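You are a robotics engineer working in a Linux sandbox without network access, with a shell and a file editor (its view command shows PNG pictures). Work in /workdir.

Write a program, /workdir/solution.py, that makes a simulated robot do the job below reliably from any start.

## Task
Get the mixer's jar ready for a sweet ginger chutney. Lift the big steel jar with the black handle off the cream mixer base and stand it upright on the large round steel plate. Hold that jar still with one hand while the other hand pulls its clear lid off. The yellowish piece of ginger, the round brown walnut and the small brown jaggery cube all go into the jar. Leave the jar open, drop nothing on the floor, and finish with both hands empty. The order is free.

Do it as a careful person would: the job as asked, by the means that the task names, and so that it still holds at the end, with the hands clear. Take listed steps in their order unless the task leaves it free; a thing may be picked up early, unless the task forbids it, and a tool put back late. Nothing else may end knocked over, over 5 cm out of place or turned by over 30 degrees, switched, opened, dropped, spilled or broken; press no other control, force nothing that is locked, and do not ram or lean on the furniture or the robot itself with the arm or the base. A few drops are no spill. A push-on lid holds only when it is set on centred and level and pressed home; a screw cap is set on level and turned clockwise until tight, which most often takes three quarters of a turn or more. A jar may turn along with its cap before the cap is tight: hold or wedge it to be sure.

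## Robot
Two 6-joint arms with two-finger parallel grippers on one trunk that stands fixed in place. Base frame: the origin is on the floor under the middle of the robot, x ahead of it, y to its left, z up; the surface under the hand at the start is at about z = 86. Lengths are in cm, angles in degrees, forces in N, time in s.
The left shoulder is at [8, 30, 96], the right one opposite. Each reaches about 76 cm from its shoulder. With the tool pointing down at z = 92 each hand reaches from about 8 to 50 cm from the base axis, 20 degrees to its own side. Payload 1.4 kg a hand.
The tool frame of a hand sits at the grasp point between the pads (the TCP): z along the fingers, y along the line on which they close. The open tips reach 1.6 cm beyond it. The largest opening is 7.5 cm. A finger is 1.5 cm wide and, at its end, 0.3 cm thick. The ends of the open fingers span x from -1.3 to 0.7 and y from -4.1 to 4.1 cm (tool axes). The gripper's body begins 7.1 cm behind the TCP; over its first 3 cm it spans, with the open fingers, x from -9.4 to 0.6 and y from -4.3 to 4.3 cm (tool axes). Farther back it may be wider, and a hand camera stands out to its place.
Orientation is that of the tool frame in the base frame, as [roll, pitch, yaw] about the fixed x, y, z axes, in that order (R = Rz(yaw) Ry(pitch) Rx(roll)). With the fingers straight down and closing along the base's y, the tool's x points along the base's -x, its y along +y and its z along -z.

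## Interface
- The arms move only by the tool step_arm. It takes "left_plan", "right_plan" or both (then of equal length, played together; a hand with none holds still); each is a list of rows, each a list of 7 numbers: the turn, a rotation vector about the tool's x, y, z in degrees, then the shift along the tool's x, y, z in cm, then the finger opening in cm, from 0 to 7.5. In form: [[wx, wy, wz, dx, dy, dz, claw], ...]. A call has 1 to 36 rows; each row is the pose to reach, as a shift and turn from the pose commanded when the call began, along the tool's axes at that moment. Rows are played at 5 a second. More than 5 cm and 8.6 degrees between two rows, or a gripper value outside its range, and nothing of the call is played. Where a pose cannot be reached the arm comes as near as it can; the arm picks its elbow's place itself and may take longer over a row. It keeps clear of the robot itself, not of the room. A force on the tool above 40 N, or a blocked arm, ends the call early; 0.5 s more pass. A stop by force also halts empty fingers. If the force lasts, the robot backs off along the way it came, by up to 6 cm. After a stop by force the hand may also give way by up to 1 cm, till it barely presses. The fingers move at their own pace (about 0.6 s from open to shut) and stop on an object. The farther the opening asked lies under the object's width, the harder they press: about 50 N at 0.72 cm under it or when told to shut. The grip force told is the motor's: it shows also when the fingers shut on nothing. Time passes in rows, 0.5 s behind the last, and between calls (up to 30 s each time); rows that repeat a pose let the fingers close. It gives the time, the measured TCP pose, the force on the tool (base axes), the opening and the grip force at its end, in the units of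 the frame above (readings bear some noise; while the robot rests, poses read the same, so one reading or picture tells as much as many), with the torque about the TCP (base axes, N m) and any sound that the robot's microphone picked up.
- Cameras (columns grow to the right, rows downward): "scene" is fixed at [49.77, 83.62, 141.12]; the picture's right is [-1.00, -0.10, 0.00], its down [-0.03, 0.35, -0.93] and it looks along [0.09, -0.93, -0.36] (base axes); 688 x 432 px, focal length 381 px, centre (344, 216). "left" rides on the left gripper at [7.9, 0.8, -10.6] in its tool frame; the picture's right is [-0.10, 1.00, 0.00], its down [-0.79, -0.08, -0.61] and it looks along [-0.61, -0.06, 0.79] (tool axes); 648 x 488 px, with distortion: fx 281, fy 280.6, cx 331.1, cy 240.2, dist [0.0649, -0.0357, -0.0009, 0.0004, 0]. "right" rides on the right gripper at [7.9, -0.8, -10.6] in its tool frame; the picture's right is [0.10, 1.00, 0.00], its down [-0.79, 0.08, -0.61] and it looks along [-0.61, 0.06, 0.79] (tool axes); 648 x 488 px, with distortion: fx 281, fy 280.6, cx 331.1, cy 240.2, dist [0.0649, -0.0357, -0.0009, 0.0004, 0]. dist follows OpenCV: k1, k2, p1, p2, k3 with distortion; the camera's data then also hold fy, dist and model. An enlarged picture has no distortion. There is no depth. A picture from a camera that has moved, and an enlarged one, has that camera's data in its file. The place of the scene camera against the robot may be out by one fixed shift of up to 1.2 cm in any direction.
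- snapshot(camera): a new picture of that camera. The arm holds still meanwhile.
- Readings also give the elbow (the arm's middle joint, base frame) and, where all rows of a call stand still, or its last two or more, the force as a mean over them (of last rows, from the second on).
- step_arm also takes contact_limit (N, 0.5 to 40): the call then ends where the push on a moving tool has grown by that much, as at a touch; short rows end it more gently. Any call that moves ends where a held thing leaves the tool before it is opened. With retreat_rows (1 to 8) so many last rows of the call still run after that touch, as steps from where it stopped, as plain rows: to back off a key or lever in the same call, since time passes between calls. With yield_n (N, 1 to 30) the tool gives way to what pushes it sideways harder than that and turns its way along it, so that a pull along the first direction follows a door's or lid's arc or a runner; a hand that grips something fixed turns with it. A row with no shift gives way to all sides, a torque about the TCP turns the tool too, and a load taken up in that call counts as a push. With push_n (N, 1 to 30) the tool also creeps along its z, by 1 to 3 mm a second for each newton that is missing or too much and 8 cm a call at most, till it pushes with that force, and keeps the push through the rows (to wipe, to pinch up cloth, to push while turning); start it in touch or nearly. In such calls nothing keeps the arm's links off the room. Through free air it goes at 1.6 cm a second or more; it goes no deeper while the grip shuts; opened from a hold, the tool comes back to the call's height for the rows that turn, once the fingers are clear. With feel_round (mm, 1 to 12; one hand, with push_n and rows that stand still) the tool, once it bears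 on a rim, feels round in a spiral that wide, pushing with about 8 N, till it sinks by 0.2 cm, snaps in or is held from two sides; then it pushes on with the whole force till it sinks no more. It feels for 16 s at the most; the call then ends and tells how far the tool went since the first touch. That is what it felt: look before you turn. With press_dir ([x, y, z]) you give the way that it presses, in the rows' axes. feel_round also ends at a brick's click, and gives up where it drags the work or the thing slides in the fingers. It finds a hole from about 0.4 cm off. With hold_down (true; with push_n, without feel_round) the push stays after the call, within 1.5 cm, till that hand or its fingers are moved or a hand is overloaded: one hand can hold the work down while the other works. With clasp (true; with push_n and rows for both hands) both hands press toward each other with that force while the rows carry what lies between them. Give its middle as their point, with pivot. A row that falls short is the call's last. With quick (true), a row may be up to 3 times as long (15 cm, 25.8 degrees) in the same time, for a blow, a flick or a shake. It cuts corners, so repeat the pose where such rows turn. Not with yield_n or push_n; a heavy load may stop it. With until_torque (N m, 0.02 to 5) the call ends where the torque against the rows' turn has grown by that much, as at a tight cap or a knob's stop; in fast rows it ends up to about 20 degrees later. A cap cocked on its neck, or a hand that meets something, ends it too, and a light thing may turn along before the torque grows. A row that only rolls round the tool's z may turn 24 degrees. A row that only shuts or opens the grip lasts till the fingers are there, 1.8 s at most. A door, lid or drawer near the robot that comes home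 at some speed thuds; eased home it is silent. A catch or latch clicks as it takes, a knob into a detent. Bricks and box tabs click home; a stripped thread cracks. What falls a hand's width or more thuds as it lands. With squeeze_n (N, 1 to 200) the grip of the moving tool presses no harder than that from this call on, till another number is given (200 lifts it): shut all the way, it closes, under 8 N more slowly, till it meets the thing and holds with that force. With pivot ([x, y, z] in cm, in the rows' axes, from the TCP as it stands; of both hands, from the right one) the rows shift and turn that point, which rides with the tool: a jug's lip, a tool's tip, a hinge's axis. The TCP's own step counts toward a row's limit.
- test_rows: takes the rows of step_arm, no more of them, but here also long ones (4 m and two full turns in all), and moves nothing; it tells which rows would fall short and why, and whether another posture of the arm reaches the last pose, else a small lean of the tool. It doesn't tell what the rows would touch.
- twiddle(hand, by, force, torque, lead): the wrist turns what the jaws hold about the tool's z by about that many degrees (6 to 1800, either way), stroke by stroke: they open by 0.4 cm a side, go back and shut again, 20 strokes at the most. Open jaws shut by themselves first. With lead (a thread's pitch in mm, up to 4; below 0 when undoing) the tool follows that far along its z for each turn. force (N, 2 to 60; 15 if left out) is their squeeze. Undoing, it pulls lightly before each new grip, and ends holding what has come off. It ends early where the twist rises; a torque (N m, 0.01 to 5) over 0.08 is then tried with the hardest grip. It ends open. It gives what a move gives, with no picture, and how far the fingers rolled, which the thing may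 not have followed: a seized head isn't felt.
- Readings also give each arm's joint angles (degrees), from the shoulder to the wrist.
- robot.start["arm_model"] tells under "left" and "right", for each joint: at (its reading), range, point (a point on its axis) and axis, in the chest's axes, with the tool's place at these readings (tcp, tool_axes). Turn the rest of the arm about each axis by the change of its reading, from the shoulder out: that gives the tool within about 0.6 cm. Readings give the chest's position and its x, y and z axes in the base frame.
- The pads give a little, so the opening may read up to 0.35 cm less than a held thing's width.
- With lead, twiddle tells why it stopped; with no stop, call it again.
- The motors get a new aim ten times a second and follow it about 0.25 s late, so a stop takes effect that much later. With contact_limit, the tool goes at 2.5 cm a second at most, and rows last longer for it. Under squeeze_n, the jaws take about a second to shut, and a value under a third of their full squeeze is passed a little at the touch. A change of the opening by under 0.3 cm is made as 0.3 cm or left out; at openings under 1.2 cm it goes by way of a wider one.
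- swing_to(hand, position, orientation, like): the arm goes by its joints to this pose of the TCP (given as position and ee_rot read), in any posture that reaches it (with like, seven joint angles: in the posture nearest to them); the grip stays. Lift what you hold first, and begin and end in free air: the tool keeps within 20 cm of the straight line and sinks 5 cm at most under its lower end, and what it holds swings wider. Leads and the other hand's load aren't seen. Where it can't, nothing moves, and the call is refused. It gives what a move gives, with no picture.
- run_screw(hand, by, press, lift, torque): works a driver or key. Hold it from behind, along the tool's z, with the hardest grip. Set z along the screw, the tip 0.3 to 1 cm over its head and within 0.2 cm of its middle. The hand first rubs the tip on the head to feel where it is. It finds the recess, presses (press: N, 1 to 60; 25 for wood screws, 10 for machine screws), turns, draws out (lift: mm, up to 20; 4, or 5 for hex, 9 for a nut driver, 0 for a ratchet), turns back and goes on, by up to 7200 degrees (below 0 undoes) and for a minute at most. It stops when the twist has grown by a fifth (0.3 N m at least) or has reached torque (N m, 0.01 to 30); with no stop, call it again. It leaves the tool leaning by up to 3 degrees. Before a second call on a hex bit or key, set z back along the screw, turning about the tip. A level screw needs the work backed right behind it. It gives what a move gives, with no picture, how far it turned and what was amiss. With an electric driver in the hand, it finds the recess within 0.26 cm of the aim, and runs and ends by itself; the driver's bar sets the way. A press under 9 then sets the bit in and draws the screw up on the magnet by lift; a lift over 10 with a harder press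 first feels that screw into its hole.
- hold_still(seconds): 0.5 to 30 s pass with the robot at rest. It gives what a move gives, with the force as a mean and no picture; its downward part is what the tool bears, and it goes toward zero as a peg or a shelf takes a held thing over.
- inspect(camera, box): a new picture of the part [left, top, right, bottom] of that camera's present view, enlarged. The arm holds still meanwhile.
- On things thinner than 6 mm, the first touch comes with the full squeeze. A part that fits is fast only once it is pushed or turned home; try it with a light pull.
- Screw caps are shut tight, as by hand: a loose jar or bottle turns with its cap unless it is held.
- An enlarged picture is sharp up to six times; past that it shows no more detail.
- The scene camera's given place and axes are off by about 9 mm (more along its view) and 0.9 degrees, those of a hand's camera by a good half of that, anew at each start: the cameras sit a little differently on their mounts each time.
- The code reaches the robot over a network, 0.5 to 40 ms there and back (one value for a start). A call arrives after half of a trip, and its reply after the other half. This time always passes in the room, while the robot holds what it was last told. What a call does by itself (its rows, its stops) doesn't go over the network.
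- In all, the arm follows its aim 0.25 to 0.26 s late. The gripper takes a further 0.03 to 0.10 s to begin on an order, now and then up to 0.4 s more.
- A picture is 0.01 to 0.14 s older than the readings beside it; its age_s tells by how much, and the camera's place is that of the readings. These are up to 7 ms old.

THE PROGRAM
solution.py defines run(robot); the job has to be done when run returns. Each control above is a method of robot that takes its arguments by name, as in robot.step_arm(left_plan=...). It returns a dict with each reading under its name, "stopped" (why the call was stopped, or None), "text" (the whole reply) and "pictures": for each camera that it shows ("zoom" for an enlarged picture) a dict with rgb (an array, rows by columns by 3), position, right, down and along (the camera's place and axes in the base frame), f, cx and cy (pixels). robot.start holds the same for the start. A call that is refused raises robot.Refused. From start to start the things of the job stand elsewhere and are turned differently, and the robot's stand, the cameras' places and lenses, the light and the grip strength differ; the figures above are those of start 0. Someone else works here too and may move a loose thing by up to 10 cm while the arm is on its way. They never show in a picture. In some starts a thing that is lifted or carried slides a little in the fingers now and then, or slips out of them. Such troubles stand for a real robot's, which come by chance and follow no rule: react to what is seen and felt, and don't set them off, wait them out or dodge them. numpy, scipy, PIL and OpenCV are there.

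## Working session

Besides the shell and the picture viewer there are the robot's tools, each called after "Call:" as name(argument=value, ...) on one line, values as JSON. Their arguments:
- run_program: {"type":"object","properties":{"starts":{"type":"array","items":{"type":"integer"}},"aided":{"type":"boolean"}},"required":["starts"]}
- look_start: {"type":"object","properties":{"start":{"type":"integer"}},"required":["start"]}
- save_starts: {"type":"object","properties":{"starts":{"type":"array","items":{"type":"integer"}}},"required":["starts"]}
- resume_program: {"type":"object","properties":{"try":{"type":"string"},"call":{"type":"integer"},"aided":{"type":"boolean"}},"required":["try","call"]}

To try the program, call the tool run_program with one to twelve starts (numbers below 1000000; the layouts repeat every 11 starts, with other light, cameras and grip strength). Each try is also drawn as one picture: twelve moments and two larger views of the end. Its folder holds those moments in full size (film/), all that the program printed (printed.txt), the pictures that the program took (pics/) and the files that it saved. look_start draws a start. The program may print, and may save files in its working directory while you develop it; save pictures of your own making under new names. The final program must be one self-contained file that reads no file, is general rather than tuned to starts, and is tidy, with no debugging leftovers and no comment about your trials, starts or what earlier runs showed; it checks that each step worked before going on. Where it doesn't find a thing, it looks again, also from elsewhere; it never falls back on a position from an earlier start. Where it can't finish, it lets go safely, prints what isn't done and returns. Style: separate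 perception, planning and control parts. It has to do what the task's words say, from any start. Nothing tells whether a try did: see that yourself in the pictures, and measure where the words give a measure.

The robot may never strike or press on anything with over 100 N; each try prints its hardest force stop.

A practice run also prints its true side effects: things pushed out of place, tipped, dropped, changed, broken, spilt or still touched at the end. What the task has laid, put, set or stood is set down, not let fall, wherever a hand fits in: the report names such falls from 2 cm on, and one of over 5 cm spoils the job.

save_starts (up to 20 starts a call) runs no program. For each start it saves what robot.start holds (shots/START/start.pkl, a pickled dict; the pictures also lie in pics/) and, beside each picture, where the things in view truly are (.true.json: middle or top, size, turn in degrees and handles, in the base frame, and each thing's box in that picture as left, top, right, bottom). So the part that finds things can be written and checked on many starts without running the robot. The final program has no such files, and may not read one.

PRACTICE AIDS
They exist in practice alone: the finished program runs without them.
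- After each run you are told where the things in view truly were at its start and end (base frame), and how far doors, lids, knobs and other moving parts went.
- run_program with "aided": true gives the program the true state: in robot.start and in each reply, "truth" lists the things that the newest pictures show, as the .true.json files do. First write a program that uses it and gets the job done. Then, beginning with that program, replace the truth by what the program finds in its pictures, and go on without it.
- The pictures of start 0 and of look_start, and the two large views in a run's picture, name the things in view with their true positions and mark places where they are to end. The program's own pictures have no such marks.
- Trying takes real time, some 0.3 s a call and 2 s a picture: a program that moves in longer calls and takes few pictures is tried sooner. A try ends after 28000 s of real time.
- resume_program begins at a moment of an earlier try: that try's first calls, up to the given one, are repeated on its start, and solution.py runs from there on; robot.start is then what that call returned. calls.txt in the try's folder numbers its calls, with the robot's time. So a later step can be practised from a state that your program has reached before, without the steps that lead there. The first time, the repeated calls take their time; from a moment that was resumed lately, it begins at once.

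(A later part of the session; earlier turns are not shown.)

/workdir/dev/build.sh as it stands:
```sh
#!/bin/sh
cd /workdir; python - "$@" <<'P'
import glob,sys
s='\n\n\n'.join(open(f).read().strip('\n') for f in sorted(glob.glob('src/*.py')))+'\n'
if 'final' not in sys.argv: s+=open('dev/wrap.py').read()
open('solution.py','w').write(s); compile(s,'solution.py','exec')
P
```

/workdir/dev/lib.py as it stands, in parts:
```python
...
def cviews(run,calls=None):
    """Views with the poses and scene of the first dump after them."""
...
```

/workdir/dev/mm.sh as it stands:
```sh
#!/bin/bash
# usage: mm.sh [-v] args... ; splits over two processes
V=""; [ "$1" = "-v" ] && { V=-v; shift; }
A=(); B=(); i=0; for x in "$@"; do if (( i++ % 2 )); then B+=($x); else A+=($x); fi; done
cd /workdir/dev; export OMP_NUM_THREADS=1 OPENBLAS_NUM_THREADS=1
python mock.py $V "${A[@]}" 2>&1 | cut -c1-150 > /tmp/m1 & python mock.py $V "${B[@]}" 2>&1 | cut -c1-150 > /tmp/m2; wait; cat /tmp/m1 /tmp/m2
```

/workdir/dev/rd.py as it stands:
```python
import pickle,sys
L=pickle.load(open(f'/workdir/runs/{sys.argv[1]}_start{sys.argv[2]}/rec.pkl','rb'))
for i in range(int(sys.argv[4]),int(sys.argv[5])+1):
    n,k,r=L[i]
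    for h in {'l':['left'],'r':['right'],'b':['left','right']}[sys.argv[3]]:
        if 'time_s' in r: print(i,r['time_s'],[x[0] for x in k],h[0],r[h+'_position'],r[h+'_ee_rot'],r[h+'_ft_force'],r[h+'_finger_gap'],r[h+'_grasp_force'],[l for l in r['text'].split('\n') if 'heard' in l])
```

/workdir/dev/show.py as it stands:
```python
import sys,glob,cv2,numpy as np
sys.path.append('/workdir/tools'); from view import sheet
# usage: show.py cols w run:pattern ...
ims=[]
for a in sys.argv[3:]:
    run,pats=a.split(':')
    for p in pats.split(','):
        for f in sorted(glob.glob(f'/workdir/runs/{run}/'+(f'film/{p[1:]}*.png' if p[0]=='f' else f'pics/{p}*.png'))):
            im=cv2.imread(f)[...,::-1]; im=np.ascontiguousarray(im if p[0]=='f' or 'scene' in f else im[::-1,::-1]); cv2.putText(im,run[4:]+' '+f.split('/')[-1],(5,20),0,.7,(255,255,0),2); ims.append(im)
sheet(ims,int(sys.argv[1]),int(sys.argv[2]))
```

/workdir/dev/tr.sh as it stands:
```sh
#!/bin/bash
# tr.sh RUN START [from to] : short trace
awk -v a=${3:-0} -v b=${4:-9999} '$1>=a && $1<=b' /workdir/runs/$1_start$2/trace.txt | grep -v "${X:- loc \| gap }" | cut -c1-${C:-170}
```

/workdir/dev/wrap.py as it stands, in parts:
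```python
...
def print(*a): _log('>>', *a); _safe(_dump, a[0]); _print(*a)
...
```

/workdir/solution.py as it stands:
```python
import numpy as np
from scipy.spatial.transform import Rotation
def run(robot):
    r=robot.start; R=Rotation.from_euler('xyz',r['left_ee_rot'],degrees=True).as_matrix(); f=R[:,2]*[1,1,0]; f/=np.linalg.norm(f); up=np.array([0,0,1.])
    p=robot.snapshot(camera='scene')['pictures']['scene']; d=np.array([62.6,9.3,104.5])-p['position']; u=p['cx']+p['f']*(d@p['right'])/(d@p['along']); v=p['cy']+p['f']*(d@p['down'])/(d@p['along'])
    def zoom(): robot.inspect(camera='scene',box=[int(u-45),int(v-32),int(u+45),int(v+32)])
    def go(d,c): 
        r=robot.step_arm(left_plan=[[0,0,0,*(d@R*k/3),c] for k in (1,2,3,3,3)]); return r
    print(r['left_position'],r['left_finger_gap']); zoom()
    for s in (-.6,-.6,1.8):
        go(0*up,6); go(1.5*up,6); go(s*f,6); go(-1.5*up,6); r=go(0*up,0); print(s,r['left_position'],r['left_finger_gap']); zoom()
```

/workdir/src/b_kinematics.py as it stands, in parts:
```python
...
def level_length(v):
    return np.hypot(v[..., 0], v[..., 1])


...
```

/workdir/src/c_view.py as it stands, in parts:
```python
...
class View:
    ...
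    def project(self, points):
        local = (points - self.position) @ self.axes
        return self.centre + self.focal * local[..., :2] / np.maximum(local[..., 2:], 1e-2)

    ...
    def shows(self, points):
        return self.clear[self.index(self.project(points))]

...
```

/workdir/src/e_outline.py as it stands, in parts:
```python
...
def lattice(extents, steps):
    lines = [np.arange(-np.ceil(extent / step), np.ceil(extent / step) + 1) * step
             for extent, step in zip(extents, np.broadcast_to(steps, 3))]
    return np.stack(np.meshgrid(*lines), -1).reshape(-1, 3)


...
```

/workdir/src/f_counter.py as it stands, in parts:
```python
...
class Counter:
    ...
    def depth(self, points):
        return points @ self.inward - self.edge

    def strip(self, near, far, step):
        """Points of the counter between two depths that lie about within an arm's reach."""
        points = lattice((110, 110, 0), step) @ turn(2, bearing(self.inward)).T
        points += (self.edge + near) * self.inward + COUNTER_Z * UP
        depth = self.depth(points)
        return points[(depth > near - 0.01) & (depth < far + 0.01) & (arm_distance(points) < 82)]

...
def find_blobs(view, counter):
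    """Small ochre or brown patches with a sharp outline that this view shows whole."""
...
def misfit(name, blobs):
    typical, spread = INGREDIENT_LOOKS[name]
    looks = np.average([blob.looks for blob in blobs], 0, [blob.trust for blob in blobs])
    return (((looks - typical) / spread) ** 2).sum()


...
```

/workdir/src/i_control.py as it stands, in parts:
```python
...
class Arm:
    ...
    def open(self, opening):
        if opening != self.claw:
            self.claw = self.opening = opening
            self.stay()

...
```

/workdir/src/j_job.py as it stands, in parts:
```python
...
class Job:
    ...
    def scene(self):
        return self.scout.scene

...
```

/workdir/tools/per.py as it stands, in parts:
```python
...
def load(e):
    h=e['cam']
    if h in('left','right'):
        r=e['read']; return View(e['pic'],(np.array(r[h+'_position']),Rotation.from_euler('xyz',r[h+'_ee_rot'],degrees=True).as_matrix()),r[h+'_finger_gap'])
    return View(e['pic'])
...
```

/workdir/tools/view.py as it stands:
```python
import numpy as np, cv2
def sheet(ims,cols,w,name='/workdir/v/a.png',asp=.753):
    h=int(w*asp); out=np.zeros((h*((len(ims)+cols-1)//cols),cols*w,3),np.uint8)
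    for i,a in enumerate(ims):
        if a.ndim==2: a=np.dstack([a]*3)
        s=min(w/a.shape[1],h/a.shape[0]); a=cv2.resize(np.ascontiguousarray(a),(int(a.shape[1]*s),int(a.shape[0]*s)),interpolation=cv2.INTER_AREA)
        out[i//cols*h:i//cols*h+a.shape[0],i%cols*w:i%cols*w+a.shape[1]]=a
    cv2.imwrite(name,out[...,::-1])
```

```bash
cd /workdir/dev && ./build.sh && time ./mm.sh 11:1:mg 12:2:mw 13:3:mj 15:4:mp 16:5:sg 17:6:sw 18:7:sj 19:8:sl 20:9:mp 21:10:mp 17:11:mp 17:12:mg 15:13:mg 11:14:sl
```

```text
== 11:1:mg sim 916 cpu 13 left [] off 0.0 
  MOVED ginger [76.6 16.7 87.1] [72.  19.9 87.1]
== 13:3:mj sim 875 cpu 14 left [] off 0.0 
  MOVED jaggery cube [47.4 39.2 87.1] [53.9 44.9 87.1]
== 16:5:sg sim 1054 cpu 13 left [] off 0.0 
  SLIP ginger [ 63.6  -5.8 105.8] 
Setback in trying to put the ginger into the jar: slipped. 
Setback in trying to put the ginger into the jar: the ginger isn't to be seen. 
Setback in trying to put the ginger into the jar: the ginger isn't to be seen. 
Not done: put the ginger into the jar.
== 18:7:sj sim 962 cpu 12 left [] off 0.0 
  SLIP jaggery cube [ 58.2   4.1 105.2] 
Setback in trying to put the jaggery cube into the jar: slipped. 
Setback in trying to put the jaggery cube into the jar: the jaggery cube isn't to be seen. 
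Setback in trying to put the jaggery cube into the jar: the jaggery cube isn't to be seen. 
Not done: put the jaggery cube into the jar.
== 20:9:mp sim 954 cpu 15 left [] off 0.0 
  MOVED plate [58.3  8.1 86. ] [65.2 11.  86. ]
== 17:11:mp sim 658 cpu 19 left ['ginger', 'walnut', 'jaggery cube'] off 0.0 
  MOVED plate [31.3 50.7 86. ] [35.  54.6 86. ] 
Setback in trying to pull the lid off: found no way to get at the handle. 
Setback in trying to pull the lid off: found no way to get at the handle. 
Setback in trying to pull the lid off: found no way to get at the handle. 
Not done: pull the lid off; put the walnut into the jar; put the jaggery cube into the jar; put the ginger into the jar.
== 15:13:mg sim 773 cpu 9 left ['ginger'] off 1.7 
  MOVED ginger [75.4 18.3 87.1] [81.1 11.  87.1] 
Setback in trying to put the ginger into the jar: found no way to reach the ginger. 
Setback in trying to put the ginger into the jar: found no way to reach the ginger. 
Setback in trying to put the ginger into the jar: found no way to reach the ginger. 
Not done: put the ginger into the jar.
== 12:2:mw sim 853 cpu 12 left [] off 0.0 
  MOVED walnut [58.6 29.1 87.5] [66.2 34.  87.5]
== 15:4:mp sim 297 cpu 9 left ['ginger', 'walnut', 'jaggery cube'] off 67.1 
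  MOVED plate [74.1 -4.6 86. ] [82.8  0.2 86. ] 
Setback in trying to stand the jar on the plate: found no way to carry the jar. 
Setback in trying to stand the jar on the plate: found no way to carry the jar. 
Setback in trying to stand the jar on the plate: found no way to carry the jar. 
Not done: stand the jar on the plate; pull the lid off; put the walnut into the jar; put the jaggery cube into the jar; put the ginger into the jar.
== 17:6:sw sim 1361 cpu 19 left [] off 3.4
== 19:8:sl sim 861 cpu 10 left [] off 0.0
== 21:10:mp sim 1150 cpu 12 left [] off 0.0 
  MOVED plate [63.4  7.6 86. ] [70.3  5.7 86. ]
== 17:12:mg sim 1331 cpu 19 left [] off 3.4 
  MOVED ginger [ 8.2 78.4 87.1] [14.1 76.4 87.1]
== 11:14:sl sim 984 cpu 16 left [] off 0.0
real	1m37.572s
user	3m9.817s
sys	0m2.437s
```

Call:
run_program(starts=[35,37,39,43,45,46], aided=true)

```text
start 35: the program ran to its end; ended at 547 s after 240 calls; force stops 0; side effects: none; picture: runs/025_start35/film.png
truly, at the start (base frame, cm): big mixer jar middle [67.2, -10.6, 108.5], turned 125.0 degrees; steel plate middle [57.4, 13.4, 86.8], turned -175.0 degrees; ginger middle [62.5, 50.3, 87.1], turned 170.0 degrees; walnut middle [48.5, 48.3, 87.5], turned -96.0 degrees; jaggery cube middle [47.9, 39.2, 87.1], turned -59.0 degrees; plate top drawer middle [59.9, 29.2, 63.1], slid to 0.0 (shut 0.0, open 40.0); spice top drawer middle [65.5, -26.5, 66.4], slid to 0.0 (shut 0.0, open 40.0); mixer grinder middle [68.8, -12.6, 94.2], turned 125.0 degrees; steel tumbler middle [74.8, 44.0, 90.3], turned -175.0 degrees; lime middle [70.3, 56.2, 87.8], turned -52.0 degrees; mixer grinder cord middle [77.4, -12.1, 86.9]; lime middle [69.3, 61.6, 88.0], turned -40.0 degrees; big mixer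 jar lid middle [68.7, -12.7, 118.0], turned 125.0 degrees
truly, at the end (base frame, cm): big mixer jar middle [54.4, 14.1, 93.9], turned 170.0 degrees; steel plate middle [57.4, 13.4, 86.8], turned -175.0 degrees; big mixer jar lid middle [61.6, -35.6, 88.0], turned 107.0 degrees
truly, parts that move: plate top drawer slides from 0 (shut) to 400 (open) mm: 0 at the start, 0 to 0 on the way, 0 at the end; spice top drawer slides from 0 (shut) to 400 (open) mm: 0 at the start, 0 to 0 on the way, 0 at the end; mixer speed knob turns from -60 (shut) to 60 (open) degrees: -60 at the start, -60 to -60 on the way, -60 at the end; puri press lid turns from 0 (shut) to 105 (open) degrees: 105 at the start, 105 to 105 on the way, 105 at the end; spice third drawer slides from 0 (shut) to 400 (open) mm: 0 at the start, 0 to 0 on the way, 0 at the end; cutlery top drawer slides from 0 (shut) to 400 (open) mm: 0 at the start, 0 to 0 on the way, 0 at the end; lime press plunger slides from 0 (shut) to 78 (open) mm: -0 at the start, -0 to -0 on the way, -0 at the end
Done: the jar stands open on the plate, with all in it.

start 37: the program ran to its end; ended at 624 s after 271 calls; force stops 0; side effects: none; picture: runs/025_start37/film.png
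truly, at the start (base frame, cm): big mixer jar middle [67.4, -30.6, 108.5], turned 113.0 degrees; steel plate middle [75.2, -5.1, 86.8], turned 79.0 degrees; ginger middle [76.1, 17.8, 87.1], turned 85.0 degrees; walnut middle [59.0, 3.2, 87.5], turned 92.0 degrees; jaggery cube middle [66.3, 23.1, 87.1], turned -154.0 degrees; mixer grinder middle [68.6, -32.9, 94.2], turned 113.0 degrees; spice top drawer middle [62.4, -45.8, 66.4], slid to 0.0 (shut 0.0, open 40.0); mixer grinder cord middle [77.1, -34.2, 86.9]; mixer speed knob middle [79.1, -28.4, 91.9], turned to -60.0 degrees (shut -60.0, open 60.0); big mixer jar lid middle [68.4, -33.0, 118.0], turned 113.0 degrees; plate top drawer middle [68.4, 9.8, 63.1], slid to 0.0 (shut 0.0, open 40.0)
truly, at the end (base frame, cm): big mixer jar middle [70.4, -2.9, 93.9], turned 159.0 degrees; steel plate middle [75.2, -5.1, 86.8], turned 79.0 degrees; mixer grinder middle [68.6, -32.9, 94.2], turned 113.0 degrees
truly, parts that move: spice top drawer slides from 0 (shut) to 400 (open) mm: 0 at the start, 0 to 0 on the way, 0 at the end; mixer speed knob turns from -60 (shut) to 60 (open) degrees: -60 at the start, -60 to -60 on the way, -60 at the end; plate top drawer slides from 0 (shut) to 400 (open) mm: 0 at the start, 0 to 0 on the way, 0 at the end; puri press lid turns from 0 (shut) to 105 (open) degrees: 105 at the start, 105 to 105 on the way, 105 at the end; cutlery top drawer slides from 0 (shut) to 400 (open) mm: 0 at the start, 0 to 0 on the way, 0 at the end; lime press plunger slides from 0 (shut) to 78 (open) mm: -0 at the start, -0 to -0 on the way, -0 at the end
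Done: the jar stands open on the plate, with all in it.

start 39: the program ran to its end; ended at 1003 s after 461 calls; force stops 0; side effects: none; picture: runs/025_start39/film.png
truly, at the start (base frame, cm): big mixer jar middle [56.2, 40.5, 108.5], turned 171.0 degrees; steel plate middle [32.1, 50.3, 86.8], turned -129.0 degrees; ginger middle [9.3, 78.4, 87.1], turned 172.0 degrees; walnut middle [14.2, 53.0, 87.5], turned 172.0 degrees; jaggery cube middle [23.7, 65.2, 87.1], turned 114.0 degrees; mixer grinder middle [58.8, 40.3, 94.2], turned 171.0 degrees; mixer grinder cord middle [64.4, 46.8, 86.9]; mixer speed knob middle [60.6, 51.5, 91.9], turned to -60.0 degrees (shut -60.0, open 60.0); spice top drawer middle [66.4, 28.2, 66.4], slid to 0.0 (shut 0.0, open 40.0); big mixer jar lid middle [58.7, 40.1, 118.0], turned 171.0 degrees; mixer grinder plug middle [69.7, 63.4, 88.1], turned -126.0 degrees; plate top drawer middle [22.6, 63.0, 63.1], slid to 0.0 (shut 0.0, open 40.0)
truly, at the end (base frame, cm): big mixer jar middle [28.2, 46.7, 93.9], turned -129.0 degrees; steel plate middle [32.1, 50.3, 86.8], turned -129.0 degrees; walnut middle [14.2, 53.0, 87.5], turned 172.0 degrees; mixer grinder middle [58.8, 40.3, 94.2], turned 171.0 degrees; steel tumbler middle [22.4, 84.1, 90.3], turned -129.0 degrees
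truly, parts that move: mixer speed knob turns from -60 (shut) to 60 (open) degrees: -60 at the start, -60 to -60 on the way, -60 at the end; spice top drawer slides from 0 (shut) to 400 (open) mm: 0 at the start, 0 to 0 on the way, 0 at the end; plate top drawer slides from 0 (shut) to 400 (open) mm: 0 at the start, 0 to 0 on the way, 0 at the end; puri press lid turns from 0 (shut) to 105 (open) degrees: 105 at the start, 105 to 105 on the way, 105 at the end; cutlery top drawer slides from 0 (shut) to 400 (open) mm: 0 at the start, 0 to 0 on the way, 0 at the end; lime press plunger slides from 0 (shut) to 78 (open) mm: -0 at the start, -0 to -0 on the way, -0 at the end
Setback in trying to put the jaggery cube into the jar: the left hand doesn't hold the jaggery cube.
Setback in trying to put the walnut into the jar: the walnut isn't to be seen.
Setback in trying to put the walnut into the jar: the walnut isn't to be seen.
Setback in trying to put the walnut into the jar: the walnut isn't to be seen.
Not done: put the walnut into the jar.

start 43: the program ran to its end; ended at 667 s after 295 calls; force stops 0; side effects: none; picture: runs/025_start43/film.png
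truly, at the start (base frame, cm): big mixer jar middle [75.0, -18.0, 108.5], turned -9.0 degrees; steel plate middle [62.6, 9.3, 86.8], turned -179.0 degrees; ginger middle [60.9, 30.5, 87.1], turned -8.0 degrees; walnut middle [57.7, 37.2, 87.5], turned -62.0 degrees; jaggery cube middle [68.1, 28.4, 87.1], turned -86.0 degrees; mixer grinder middle [72.4, -17.3, 94.2], turned 121.0 degrees; spice top drawer middle [68.2, -31.0, 66.4], slid to 0.0 (shut 0.0, open 40.0); plate top drawer middle [66.1, 24.9, 63.1], slid to 0.0 (shut 0.0, open 40.0); mixer grinder cord middle [81.0, -17.4, 86.9]; steel tumbler middle [81.9, 38.8, 90.3], turned -179.0 degrees; lime middle [78.1, 51.2, 87.8], turned -56.0 degrees
truly, at the end (base frame, cm): big mixer jar middle [64.3, 6.6, 93.9], turned -75.0 degrees; steel plate middle [62.6, 9.3, 86.8], turned -179.0 degrees
truly, parts that move: spice top drawer slides from 0 (shut) to 400 (open) mm: 0 at the start, 0 to 0 on the way, 0 at the end; plate top drawer slides from 0 (shut) to 400 (open) mm: 0 at the start, 0 to 0 on the way, 0 at the end; mixer speed knob turns from -60 (shut) to 60 (open) degrees: -60 at the start, -60 to -60 on the way, -60 at the end; puri press lid turns from 0 (shut) to 105 (open) degrees: 105 at the start, 105 to 105 on the way, 105 at the end; lime press plunger slides from 0 (shut) to 78 (open) mm: -0 at the start, -0 to -0 on the way, -0 at the end
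Done: the jar stands open on the plate, with all in it.

start 45: the program ran to its end; ended at 552 s after 250 calls; force stops 0; side effects: none; picture: runs/025_start45/film.png
truly, at the start (base frame, cm): big mixer jar middle [66.8, -16.5, 108.5], turned 119.0 degrees; steel plate middle [59.4, 8.4, 86.8], turned 179.0 degrees; ginger middle [56.3, 38.7, 87.1], turned 136.0 degrees; walnut middle [58.2, 30.4, 87.5], turned -26.0 degrees; jaggery cube middle [65.3, 25.1, 87.1], turned -128.0 degrees; mixer grinder middle [68.2, -18.6, 94.2], turned 119.0 degrees; spice top drawer middle [63.5, -32.2, 66.4], slid to 0.0 (shut 0.0, open 40.0); plate top drawer middle [63.4, 23.8, 63.1], slid to 0.0 (shut 0.0, open 40.0); mixer grinder cord middle [76.8, -19.0, 86.9]; steel tumbler middle [79.7, 37.1, 90.3], turned 179.0 degrees; lime middle [76.4, 49.7, 87.8], turned -58.0 degrees; big mixer jar lid middle [68.0, -18.7, 118.0], turned 119.0 degrees; mixer speed knob middle [78.1, -13.1, 91.9], turned to -60.0 degrees (shut -60.0, open 60.0); lime middle [76.0, 55.2, 88.0], turned -46.0 degrees
truly, at the end (base frame, cm): big mixer jar middle [59.0, 11.5, 93.9], turned 102.0 degrees; steel plate middle [59.4, 8.4, 86.8], turned 179.0 degrees; big mixer jar lid middle [59.5, -41.9, 88.0], turned 53.0 degrees; mixer grinder middle [68.2, -18.6, 94.2], turned 119.0 degrees
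truly, parts that move: spice top drawer slides from 0 (shut) to 400 (open) mm: 0 at the start, 0 to 0 on the way, 0 at the end; plate top drawer slides from 0 (shut) to 400 (open) mm: 0 at the start, 0 to 0 on the way, 0 at the end; mixer speed knob turns from -60 (shut) to 60 (open) degrees: -60 at the start, -60 to -60 on the way, -60 at the end; puri press lid turns from 0 (shut) to 105 (open) degrees: 105 at the start, 105 to 105 on the way, 105 at the end; cutlery top drawer slides from 0 (shut) to 400 (open) mm: 0 at the start, 0 to 0 on the way, 0 at the end; lime press plunger slides from 0 (shut) to 78 (open) mm: -0 at the start, -0 to -0 on the way, -0 at the end
Done: the jar stands open on the plate, with all in it.

start 46: the program ran to its end; ended at 547 s after 243 calls; force stops 0; side effects: none; picture: runs/025_start46/film.png
truly, at the start (base frame, cm): big mixer jar middle [67.2, -10.6, 108.5], turned 125.0 degrees; steel plate middle [57.4, 13.4, 86.8], turned -175.0 degrees; ginger middle [62.5, 50.3, 87.1], turned 170.0 degrees; walnut middle [48.5, 48.3, 87.5], turned -96.0 degrees; jaggery cube middle [47.9, 39.2, 87.1], turned -59.0 degrees; plate top drawer middle [59.9, 29.2, 63.1], slid to 0.0 (shut 0.0, open 40.0); spice top drawer middle [65.5, -26.5, 66.4], slid to 0.0 (shut 0.0, open 40.0); mixer grinder middle [68.8, -12.6, 94.2], turned 125.0 degrees; steel tumbler middle [74.8, 44.0, 90.3], turned -175.0 degrees; lime middle [70.3, 56.2, 87.8], turned -52.0 degrees; mixer grinder cord middle [77.4, -12.1, 86.9]; lime middle [69.3, 61.6, 88.0], turned -40.0 degrees; big mixer jar lid middle [68.7, -12.7, 118.0], turned 125.0 degrees
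truly, at the end (base frame, cm): big mixer jar middle [54.3, 14.2, 93.9], turned 171.0 degrees; steel plate middle [57.4, 13.4, 86.8], turned -175.0 degrees; big mixer jar lid middle [61.6, -35.4, 88.0], turned 108.0 degrees
truly, parts that move: plate top drawer slides from 0 (shut) to 400 (open) mm: 0 at the start, 0 to 0 on the way, 0 at the end; spice top drawer slides from 0 (shut) to 400 (open) mm: 0 at the start, 0 to 0 on the way, 0 at the end; mixer speed knob turns from -60 (shut) to 60 (open) degrees: -60 at the start, -60 to -60 on the way, -60 at the end; puri press lid turns from 0 (shut) to 105 (open) degrees: 105 at the start, 105 to 105 on the way, 105 at the end; cutlery top drawer slides from 0 (shut) to 400 (open) mm: 0 at the start, 0 to 0 on the way, 0 at the end; lime press plunger slides from 0 (shut) to 78 (open) mm: -0 at the start, -0 to -0 on the way, -0 at the end
Done: the jar stands open on the plate, with all in it.
```

```bash
cd /workdir/dev && ./tr.sh 025 39 0 420
```

```text
 34   map n16 j[22.7 66.1] f3 t0.3 clutter 3433 2321
 34 MOVE_JAR [] cpu 27
 44   jar [ 58.   39.9 101. ] 170 lid 1 true [ 58.7  40.1 101. ] 171.0 tilt 0
 44 TWIST_JAR [np.float64(-30.0)] cpu 30
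 50   in l [ 57.3  39.6 119.5] hd 26 p 25 err [-0.1 -0.   0.2] trim 0.0 c 0.0
 53   let_go l [ 57.2  40.1 119.9] err [0.  0.1 0.3]
 68   jar [ 58.   39.9 101. ] 141 lid 1 true [ 58.7  40.1 101. ] 141.0 tilt 0
 74   plate [31.3 50.5 86. ] True true [32.1, 50.3, 86.8] -129.0
 76   jar [ 58.2  39.8 101. ] 140 lid 1 true [ 58.7  40.1 101. ] 141.0 tilt 0
 79   in l [ 50.2  47.2 108.7] hd 50 p 18 err [-0.3  0.1 -0. ] trim 0.0 c 1.3
 86   plate [31.3 50.5 86. ] True true [32.1, 50.3, 86.8] -129.0
 88   let_go l [18.  48.1 94.7] err [0.2 0.3 0.5]
 91 OPEN_JAR [] cpu 45
112   map n9 g[ 8.6 79.4] f3 t0.3 j[23.2 66.2] f1 t0.2 clutter 4756 939
120   jar [29.5 48.7 86.4] -177 lid 1 true [30.  48.6 86.4] -176.0 tilt 0
120 TWIST_JAR [np.float64(45.0)] cpu 54
126   in l [ 29.   48.6 105.1] hd 16 p 35 err [0.2 0.1 0.5] trim 0.0 c 0.0
129   let_go l [ 29.1  48.8 105.8] err [-0.1  0.6  0.7]
144   jar [29.4 48.9 86.4] -129 lid 1 true [29.8 48.7 86.4] -129.0 tilt 0
146   jar [29.2 48.8 86.4] -129 lid 1 true [29.8 48.7 86.4] -129.0 tilt 0
151   in r [22.3 41.  94.2] hd 101 p 14 err [-0.  -0.1 -0. ] trim 0.5 c 6.0
156   in l [ 28.6  48.5 105. ] hd 24 p 30 err [0.2 0.2 0.5] trim 0.0 c 0.2
175   !! ['heard: pop']
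178 PUT_DOWN [] cpu 60
182   in l [-10.   88.5  90.3] hd 105 p 37 err [-0.3  0.5  1.3] trim 0.4 c 10.2
183   let_go l [-10.3  88.9  91. ] err [-0.3  0.4  0.7]
187   let_go r [22.5 40.9 94.2] err [ 0.2  0.  -0. ]
202   jar [29.3 48.9 86.4] -129 lid 0 true [29.8 48.7 86.4] -129.0 tilt 0
202 ADD ['jaggery cube'] cpu 64
204   piece True [23.  65.8 87.1] 0 f4 true [23.7, 65.2, 87.1] 114.0
206   piece True [23.  66.2 87.1] 0 f2 true [23.7, 65.2, 87.1] 114.0
209   in l [22.8 65.6 87.8] hd 75 p 60 err [-0.   0.2  0.5] trim 0.5 c 0.1
211 >> Setback in trying to put the jaggery cube into the jar: the left hand doesn't hold the jaggery cube.
211 CLEAR_HANDS [] cpu 66
211   let_go r [ 30.2 -30.2 116.3] err [ 0.  -0.2  0.1]
212   let_go l [22.7 66.  88.2] err [-0.1  0.4  0.4]
216 ADD ['jaggery cube'] cpu 66
218   piece True [21.8 65.  87.1] 0 f2 true [22.6, 64.4, 87.1] 134.0
220   piece True [21.8 64.9 87.1] 0 f2 true [22.6, 64.4, 87.1] 134.0
222   in l [21.7 64.5 87.8] hd 76 p 70 err [-0.1 -0.   0.5] trim 0.0 c 1.1
231   in l [29.3 48.9 96.4] hd 39 p 65 err [-0.1 -0.   0.1] trim 0.0 c 11.0
231   let_go l [29.3 48.9 96.5] err [-0.1 -0.   0.1]
233 ADD ['ginger'] cpu 71
236   piece True [ 8.5 79.  87.2] 168 f4 true [9.3, 78.4, 87.1] 172.0
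238   piece True [ 7.7 78.8 87.2] 174 f1 true [9.3, 78.4, 87.1] 172.0
240   in l [ 8.3 78.6 87.8] hd 158 p 60 err [-0.2  0.2  0.6] trim 0.0 c 2.8
249   in l [29.3 48.9 97.4] hd 39 p 70 err [-0.  -0.  -0.2] trim 0.0 c 11.5
249   let_go l [29.3 48.9 97.2] err [-0.  -0.  -0.2]
251 ADD ['walnut'] cpu 75
272   map n9  clutter 3883 873
287   map n7  clutter 3567 840
319   map n16  clutter 2510 1987
319 >> Setback in trying to put the walnut into the jar: the walnut isn't to be seen.
319 CLEAR_HANDS [] cpu 90
319   let_go l [ 29.9  30.3 116.2] err [-0.3  0.3  0. ]
320   let_go r [ 30.1 -30.1 116.2] err [-0.1 -0.1  0. ]
321 ADD ['walnut'] cpu 90
341   map n9  clutter 3006 785
356   map n7  clutter 3135 799
388   map n16  clutter 2449 2027
388 >> Setback in trying to put the walnut into the jar: the walnut isn't to be seen.
388 CLEAR_HANDS [] cpu 110
388   let_go l [ 30.   30.2 116.2] err [-0.2  0.2  0. ]
389   let_go r [ 30.1 -30.  116.2] err [-0.2  0.   0.1]
390 ADD ['walnut'] cpu 111
410   map n9  clutter 3033 789
```

View /workdir/runs/025_start39/film.png

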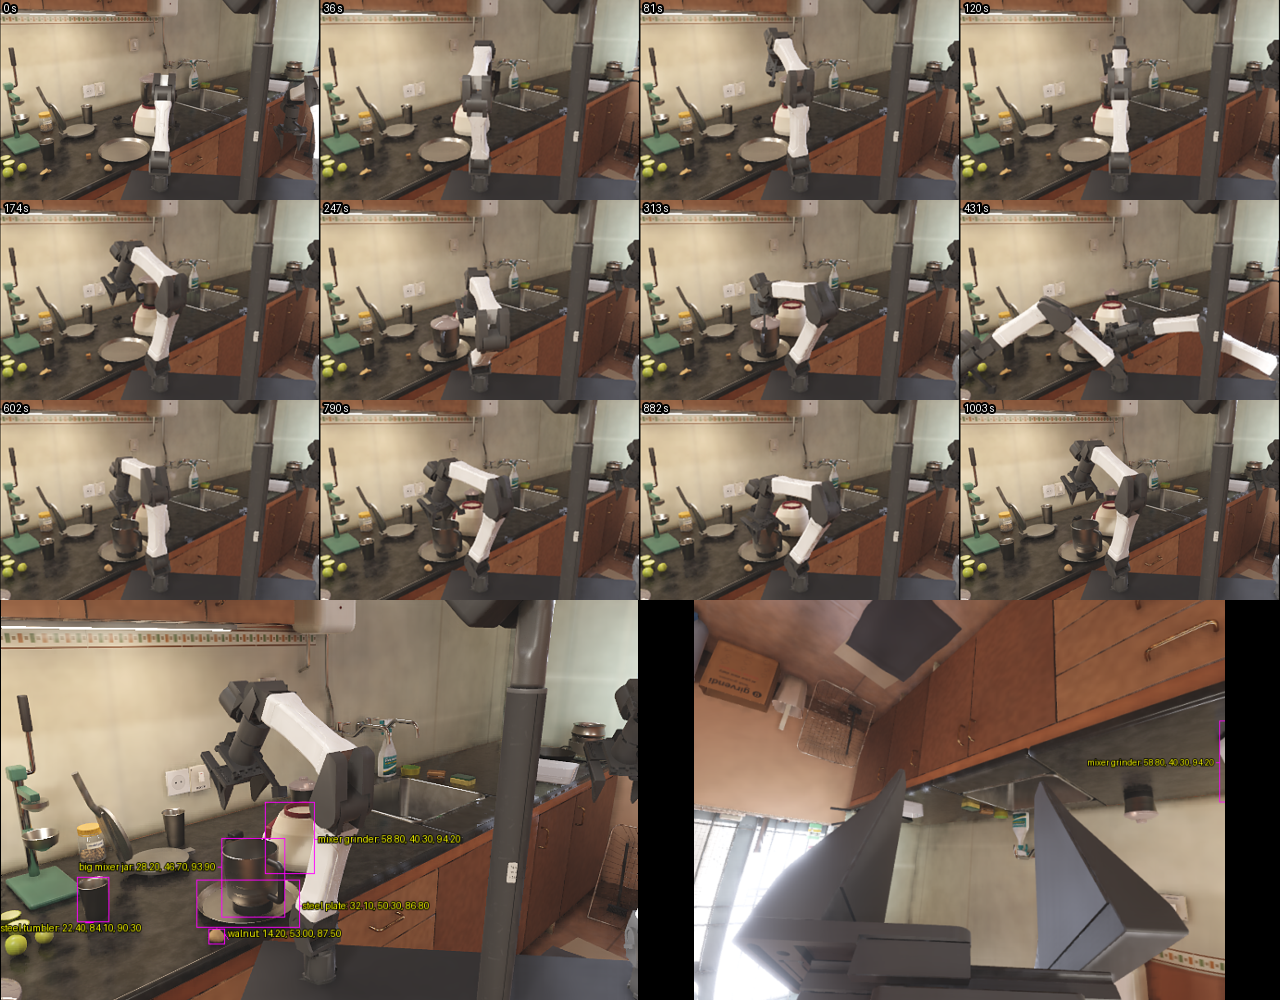

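```bash
cd /workdir/dev && cat t51.py; cat > t55.py <<'E'
exec(open('/workdir/dev/lib.py').read())
run=sys.argv[1]; V=cviews(run,set(range(int(sys.argv[2]),int(sys.argv[3])))); X=np.array(eval(sys.argv[4]))
for v in V:
    B=[b for b in find_blobs(v,v.scene.counter) if level_length(b.centre-X)<4]
    print(v.call,v.hand[0],v.position,'shows',v.shows(X+lattice((1.5,1.5,0),1.5)).mean().round(2),v.project(X),[(b.centre,b.looks.round(2).tolist(),round(misfit('walnut',[b]))) for b in B])
print(v.scene.counter, v.scene.counter.depth(X), v.scene.counter.strip(7,7,20))
E
python t55.py 025_start39 251 288 "[13.4,53.4,87.5]"
```

```text
exec(open('/workdir/dev/lib.py').read())
ims=[]
for v in cviews(sys.argv[1],range(int(sys.argv[2]),int(sys.argv[3])+1)):
    im=v.rgb.copy(); im[~v.clear]//=2
    for b in find_blobs(v,v.scene.counter):
        cv2.circle(im,tuple(v.project(b.centre).astype(int).tolist()),28,(0,255,0),1); print(v.call,b.centre,np.round(b.looks,2).tolist(),[round(misfit(n,[b])) for n in INGREDIENT_LOOKS])
    ims.append(im[::-1,::-1])
sheet(ims,min(4,len(ims)),320)
254 l [ 43.3  16.3 111.1] shows 0.0 [ 558304.9 -806398.9] []
256 l [ 37.5  22.4 110. ] shows 0.0 [ 568028.  -908706.9] []
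258 l [ 25.   29.5 113.9] shows 0.0 [ 585386.2 -871142.8] []
260 l [  7.5  31.2 110.2] shows 0.0 [615.6 -65.5] []
262 l [  9.2  36.7 108.2] shows 1.0 [392.4 117.8] [(array([13.6, 53.7, 87.3]), [0.15, 0.17, 0.73, 8.44, 1.12], 1)]
264 l [  4.8  41.7 113.7] shows 0.33 [212.6   4.3] []
266 l [ -3.5  55.9 113.9] shows 0.0 [ -670.8 -1314.9] []
268 l [-10.1  60.3 116.4] shows 0.0 [-578602.7 -859458.1] []
271 r [ 44.5 -14.3 110.5] shows 0.0 [ 6473.4 -1147.6] []
274 l [ 42.2  25.3 110.3] shows 0.0 [ 566272.7 -900179.4] []
276 l [ 30.1  32.4 113.9] shows 0.0 [ 555362.7 -892074.6] []
278 l [ 20.7  30.8 113.9] shows 0.0 [ 665.1 -100. ] []
280 l [ 10.8  38.8 113.9] shows 0.67 [399.1  13.4] []
282 l [  6.9  47.9 114. ] shows 0.0 [ 223.2 -104.7] []
284 l [ -1.3  61.1 113.8] shows 0.0 [-1496.6 -3072.1] []
286 l [-10.   69.1 105.7] shows 0.0 [-537794.1 -560308.6] []
Counter(inward=array([0.6, 0.8, 0. ]), edge=np.float64(46.470625047363065)) 2.8376573633030446 [[ 80.4   1.7  86. ]
 [ 65.1  14.7  86. ]
 [ 49.9  27.7  86. ]
 [ 34.7  40.7  86. ]
 [ 19.5  53.6  86. ]
 [  4.3  66.6  86. ]
 [-10.9  79.6  86. ]
 [-26.1  92.6  86. ]]
```

```bash
cd /workdir/dev && python rd.py 025 39 l 208 213; python rd.py 025 39 l 222 226; python show.py 3 420 025_start39:$(ls ../runs/025_start39/pics | awk -F_ '{print $1}' | sed -n '58,63p' | tr '\n' ',' | sed 's/,$//'); ls ../runs/025_start39/pics | sed -n '55,66p' | tr '\n' ' '; sed -n '200,212p' ../runs/025_start39/calls.txt | cut -c1-120
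```

```text
208 487.0 ['l'] l [22.73, 65.1, 96.35] [-177.5, 33.6, -102.6] [-1.4, -2.8, -0.2] 7.48 0.2 []
209 489.9 ['l'] l [23.3, 67.42, 88.79] [-177.1, 33.9, -102.1] [1.1, -0.8, 3.0] 7.48 0.1 []
210 491.4 ['l'] l [23.28, 67.42, 88.76] [-177.1, 33.9, -102.2] [0.0, -1.3, 4.2] 7.48 0.0 []
211 497.5 ['l', 's'] l [23.19, 67.59, 88.68] [-177.4, 34.3, -102.7] [-1.1, -3.2, 3.2] 0.0 24.1 []
212 499.1 ['r'] l [23.19, 67.59, 88.68] [-177.4, 34.3, -102.7] [-0.5, -2.6, 2.1] 0.0 23.8 []
213 500.6 ['l'] l [23.17, 67.6, 88.69] [-177.4, 34.3, -102.7] [-0.1, -0.2, 2.6] 0.0 23.8 []
222 521.0 ['l'] l [22.08, 66.09, 88.57] [-177.4, 23.5, -102.1] [-0.2, -1.8, 4.5] 7.46 0.0 []
223 522.5 ['l'] l [22.08, 66.1, 88.57] [-177.5, 23.6, -102.2] [0.0, 0.0, 5.8] 7.46 0.0 []
224 527.6 ['l', 's'] l [21.62, 66.24, 88.46] [-178.8, 23.7, -102.5] [-1.3, -1.9, 4.0] 2.1 13.1 []
225 529.1 ['l'] l [21.65, 66.23, 88.46] [-178.8, 23.7, -102.6] [-1.2, -1.8, 4.3] 2.1 13.2 []
226 532.3 ['l'] l [21.42, 63.85, 95.75] [-178.3, 22.6, -102.4] [-0.6, 0.3, -2.9] 2.1 13.0 []
087_right.json 087_right.png 091_left.json 091_left.png 094_right.json 094_right.png 098_left.json 098_left.png 110_right.json 110_right.png 121_left.json 121_left.png 200 470.7 s step_arm
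201 470.8 s snapshot
202 475.7 s step_arm
203 480.4 s step_arm
204 480.4 s snapshot
205 483.1 s step_arm
206 483.1 s snapshot
207 485.4 s step_arm
208 487.0 s step_arm
209 489.9 s step_arm
210 491.4 s step_arm
211 497.5 s step_arm
212 499.1 s step_arm
```

```bash
cd /workdir/dev && for s in 35 37 43 45 46; do echo == $s; X=' loc \|knob\|handle\|map\|  jar\|plate' ./tr.sh 025 $s | grep -v "^ *[0-9]* *gap.*z 9[0-9]\|^ *[0-9]* *gap.*z 10" | sed -n '/PUT_DOWN/,/CHECK/p' | cut -c1-120 | grep -v "let_go . \[.* 9[5-9]\.\|let_go . \[.* 10[0-9]\."; done
```

```text
== 35
123 PUT_DOWN [] cpu 52
125   in r [ 60.9 -35.1  89.9] hd -5 p 37 err [ 0.6 -0.2  1.1] trim 0.0 c 2.0
126   let_go r [ 61.  -35.3  90. ] err [ 0.1 -0.2  0. ]
130   let_go l [46.  15.7 93.9] err [-0.   0.1  0. ]
145 ADD ['jaggery cube'] cpu 56
147   piece True [47.5 39.9 87.1] 0 f2 true [47.9, 39.2, 87.1] -59.0
149   piece True [48.1 40.1 87.1] 0 f2 true [47.9, 39.2, 87.1] -59.0
151   in l [47.4 39.9 87.7] hd 14 p 52 err [0.  0.1 0.2] trim 0.0 c 0.0
153     gap jaggery cube 2.19 z 87.8 lift -0.6
160   in l [57.7 12.7 96.4] hd -47 p 55 err [-0.1  0.1  0.4] trim 0.0 c 11.8
162 ADD ['walnut'] cpu 59
165   piece True [47.7 49.1 87.5] 0 f2 true [48.5, 48.3, 87.5] -96.0
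167   piece True [48.2 49.2 87.5] 0 f2 true [48.5, 48.3, 87.5] -96.0
169   in l [47.8 49.  87.7] hd 24 p 52 err [0.  0.  0.4] trim 0.0 c 0.0
171     gap walnut 3.05 z 87.9 lift -0.6
178   in l [57.7 12.7 96.4] hd -47 p 55 err [-0.1  0.2  0.4] trim 0.0 c 12.1
180 ADD ['ginger'] cpu 63
183   piece True [61.5 50.8 87.2] 174 f4 true [62.5, 50.3, 87.1] 170.0
185   piece True [61.3 50.8 87.2] 174 f5 true [62.5, 50.3, 87.1] 170.0
187   in l [60.6 50.8 87.7] hd 1 p 52 err [0.1 0.  0.7] trim 0.0 c 0.3
189     gap ginger 3.02 z 87.6 lift -0.6
197   in l [56.3 14.2 99.4] hd -17 p 55 err [ 0.4 -0.1 -0.2] trim 1.9 c 13.1
199 CHECK [] cpu 66
== 37
126 PUT_DOWN [] cpu 54
128   in r [ 58.6 -53.9  89.6] hd -25 p 37 err [ 1.1 -0.6  2.4] trim 0.0 c 2.1
129   let_go r [ 58.9 -54.1  90.3] err [ 0.2 -0.2  0.7]
133   let_go l [62.5  0.1 94.4] err [-0.2  0.1  0. ]
148 ADD ['walnut'] cpu 57
150   piece True [58.5  3.4 87.5] 0 f3 true [59.0, 3.2, 87.5] 92.0
152   piece True [58.5  3.4 87.5] 0 f1 true [59.0, 3.2, 87.5] 92.0
154   in l [58.1  3.6 87.7] hd -27 p 52 err [-0.1 -0.2  0.5] trim 0.0 c 0.0
156     gap walnut 2.97 z 87.9 lift -0.6
166   in l [ 70.3  -2.3 102.4] hd -27 p 15 err [ 0.  -0.2  1.4] trim 2.1 c 16.5
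167   !! ['heard: thud']
168 ADD ['jaggery cube'] cpu 60
171   piece True [65.5 23.8 87.1] 0 f3 true [66.3, 23.1, 87.1] -154.0
173   piece True [65.6 23.8 87.1] 0 f3 true [66.3, 23.1, 87.1] -154.0
175   in l [64.8 23.9 87.7] hd -6 p 52 err [-0.1 -0.   0.4] trim 0.0 c 0.0
177     gap jaggery cube 2.37 z 87.8 lift -0.6
187   in l [ 70.3  -2.3 102.4] hd -27 p 15 err [-0.1 -0.4 -1. ] trim 0.5 c 16.3
188   !! ['heard: thud']
189 ADD ['ginger'] cpu 64
192   piece True [75.2 18.7 87.2] 84 f6 true [76.1, 17.8, 87.1] 85.0
192 RAKE ['ginger'] cpu 64
197   in l [76.3 18.5 88.2] hd -13 p 34 err [ 0.2 -0.1  0.2] trim 0.8 c 0.1
198   let_go l [67.1 19.9 88.6] err [ 0.6 -0.2  0.4]
202   piece True [65.7 20.3 87.2] 84 f4 true [66.8, 19.5, 87.1] 86.0
202 RAKE ['ginger'] cpu 67
206   in l [66.9 20.  88.2] hd -13 p 34 err [-0.1 -0.1  0.6] trim 0.5 c 0.1
207   let_go l [61.5 21.  89.1] err [0.5 0.  0.9]
211   piece True [60.9 21.5 87.2] 84 f3 true [61.9, 20.7, 87.1] 86.0
213   piece True [61.4 21.2 87.2] 84 f9 true [61.9, 20.7, 87.1] 86.0
218   in l [61.2 21.9 87.7] hd -69 p 46 err [ 0.4 -0.   1. ] trim 1.9 c 5.0
220     gap ginger 3.06 z 87.9 lift -0.6
228   in l [ 70.3  -2.3 102.4] hd -27 p 15 err [ 0.  -0.2  0.5] trim 1.2 c 16.8
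230 CHECK [] cpu 71
== 43
174 PUT_DOWN [] cpu 55
176   in l [62.  51.1 90.1] hd 21 p 37 err [0.3 0.1 1.1] trim 0.0 c 2.0
177   let_go l [62.1 51.1 90.4] err [0.1 0.  0.3]
181   let_go r [67.5 -3.1 94.3] err [-0.  0.  0.]
196 ADD ['walnut'] cpu 59
198   piece True [59.1 35.6 87.5] 0 f2 true [57.7, 37.2, 87.5] -62.0
200   piece True [59.2 35.6 87.5] 0 f19 true [57.7, 37.2, 87.5] -62.0
202   in l [58.9 35.8 87.8] hd -24 p 60 err [ 0.1 -0.   0.4] trim 0.0 c 0.2
204     gap walnut 3.31 z 87.8 lift -0.6
211   in l [ 66.6   6.2 100.4] hd -21 p 30 err [ 0.  -0.2 -0.8] trim 0.0 c 14.4
213 ADD ['ginger'] cpu 63
216   piece True [62.3 28.8 87.2] -6 f9 true [60.9, 30.5, 87.1] -8.0
218   piece True [62.3 28.7 87.2] -6 f4 true [60.9, 30.5, 87.1] -8.0
220   in l [61.5 28.7 87.7] hd -1 p 52 err [ 0.1 -0.1  0.3] trim 0.0 c 0.1
222     gap ginger 3.04 z 87.6 lift -0.6
231   in l [ 64.7   6.9 100.4] hd -21 p 40 err [-0.2 -0.1 -0.1] trim 0.2 c 14.5
233 ADD ['jaggery cube'] cpu 66
236   piece True [69.2 26.6 87.1] 0 f2 true [68.1, 28.4, 87.1] -86.0
238   piece True [69.1 27.  87.1] 0 f2 true [68.1, 28.4, 87.1] -86.0
243   in l [68.3 27.  87.7] hd -3 p 52 err [ 0.2 -0.1  0.9] trim 1.1 c 0.0
245     gap jaggery cube 2.42 z 88.0 lift -0.6
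252   in l [65.6  6.6 99.4] hd -21 p 40 err [ 0.2 -0.1  0.4] trim 1.1 c 13.9
254 CHECK [] cpu 70
== 45
133 PUT_DOWN [] cpu 55
135   in r [ 57.3 -43.1  90.1] hd -15 p 37 err [ 0.3 -0.1  0.9] trim 0.0 c 2.0
136   let_go r [ 57.3 -43.2  90.3] err [-0.  -0.1  0.3]
140   let_go l [57.4 17.9 94. ] err [-0.1  0.   0. ]
155 ADD ['ginger'] cpu 58
157   piece True [56.2 37.3 87.2] 138 f1 true [56.3, 38.7, 87.1] 136.0
159   piece True [56.2 37.4 87.2] 138 f3 true [56.3, 38.7, 87.1] 136.0
161   in l [55.7 37.8 87.8] hd -42 p 60 err [ 0.  -0.   0.4] trim 0.0 c 0.6
163     gap ginger 3.06 z 87.7 lift -0.6
170   in l [59.4  7.5 99.4] hd -23 p 50 err [-0.1  0.   0.1] trim 0.0 c 13.8
171   !! ['heard: thud']
172 ADD ['walnut'] cpu 62
175   piece True [58.  28.9 87.5] 0 f1 true [58.2, 30.4, 87.5] -26.0
177   piece True [57.9 28.9 87.5] 0 f1 true [58.2, 30.4, 87.5] -26.0
179   in l [57.5 28.9 87.7] hd -1 p 52 err [-0.   0.1  0.2] trim 0.0 c 0.0
181     gap walnut 3.2 z 87.7 lift -0.6
188   in l [60.3  7.1 99.4] hd -23 p 50 err [-0.2  0.1  0.2] trim 0.0 c 13.4
190 ADD ['jaggery cube'] cpu 65
193   piece True [65.5 23.7 87.1] 0 f2 true [65.3, 25.1, 87.1] -128.0
195   piece True [65.2 23.7 87.1] 0 f7 true [65.3, 25.1, 87.1] -128.0
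198   in l [64.6 24.  87.7] hd -26 p 52 err [0.1 0.  0.6] trim 0.2 c 0.5
200     gap jaggery cube 2.28 z 87.6 lift -0.6
207   in l [61.2  6.7 97.4] hd -23 p 50 err [-0.2  0.   0.2] trim 0.2 c 12.3
209 CHECK [] cpu 68
== 46
123 PUT_DOWN [] cpu 48
125   in r [ 60.9 -34.9  89.8] hd -5 p 37 err [ 0.4 -0.1  1.1] trim 0.0 c 2.0
126   let_go r [ 60.9 -35.   89.9] err [ 0.  -0.1  0. ]
130   let_go l [45.9 15.8 94. ] err [-0.2  0.  -0. ]
145 ADD ['jaggery cube'] cpu 51
147   piece True [47.5 40.  87.1] 0 f2 true [47.9, 39.2, 87.1] -59.0
149   piece True [47.8 40.  87.1] 0 f2 true [47.9, 39.2, 87.1] -59.0
151   in l [47.  39.9 87.7] hd 13 p 52 err [-0.   0.1  0.2] trim 0.0 c 0.0
153     gap jaggery cube 2.26 z 87.9 lift -0.6
160   in l [57.7 12.9 96.4] hd -47 p 55 err [0.  0.1 0.4] trim 0.0 c 11.8
162 ADD ['walnut'] cpu 54
165   piece True [47.8 49.2 87.5] 0 f2 true [48.5, 48.3, 87.5] -96.0
167   piece True [48.1 49.3 87.5] 0 f0 true [48.5, 48.3, 87.5] -96.0
169   in l [47.7 49.1 87.7] hd 25 p 52 err [0.1 0.  0.2] trim 0.0 c 0.0
171     gap walnut 3.02 z 87.9 lift -0.6
178   in l [57.7 12.9 96.4] hd -47 p 55 err [-0.1  0.1  0.1] trim 0.0 c 12.0
180 ADD ['ginger'] cpu 58
183   piece True [61.6 50.9 87.2] 174 f3 true [62.5, 50.3, 87.1] 170.0
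185   piece True [61.5 50.9 87.2] 174 f3 true [62.5, 50.3, 87.1] 170.0
188   in l [60.8 50.9 87.7] hd 1 p 52 err [-0.1 -0.   0.1] trim 0.4 c 0.3
190     gap ginger 3.04 z 87.6 lift -0.6
200   in l [56.3 14.4 99.4] hd -17 p 55 err [ 0.1 -0.1 -0.3] trim 0.5 c 13.1
202 CHECK [] cpu 61
```

```bash
cd /workdir/dev && cat > t56.py <<'E'
import pickle,glob,numpy as np,sys
for f in sorted(glob.glob('/workdir/runs/0[12]*/rec.pkl')):
    try: L=pickle.load(open(f,'rb'))
    except Exception: continue
    T={}; P=[]; out=[]
    for i,(n,k,r) in enumerate(L):
        if 'left_position' in r: cur=np.array([r['left_position'],r['right_position']])
        P.append(cur)
        for t in r.get('truth') or []:
            nm=t['name']+str(t['size'][0]); c=np.array(t['centre'])
            if nm in T and np.linalg.norm(c-T[nm][1])>.6:
                d=np.linalg.norm(np.array(P[T[nm][0]:])-T[nm][1],axis=-1).min()
                if d>(14 if 'jar' in nm else 4): out.append(f'{nm} {T[nm][0]}-{i} {(c-T[nm][1]).round(1)} d{d:.0f}')
            T[nm]=(i,c)
    print(f.split('/')[-2],len(L),out) if out or len(L)>200 else 0
E
python t56.py | cut -c1-200
```

```text
Traceback (most recent call last):
  File "/workdir/dev/t56.py", line 10, in <module>
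    nm=t['name']+str(t['size'][0]); c=np.array(t['centre'])
                     ~^^^^^^^^
KeyError: 'size'
```

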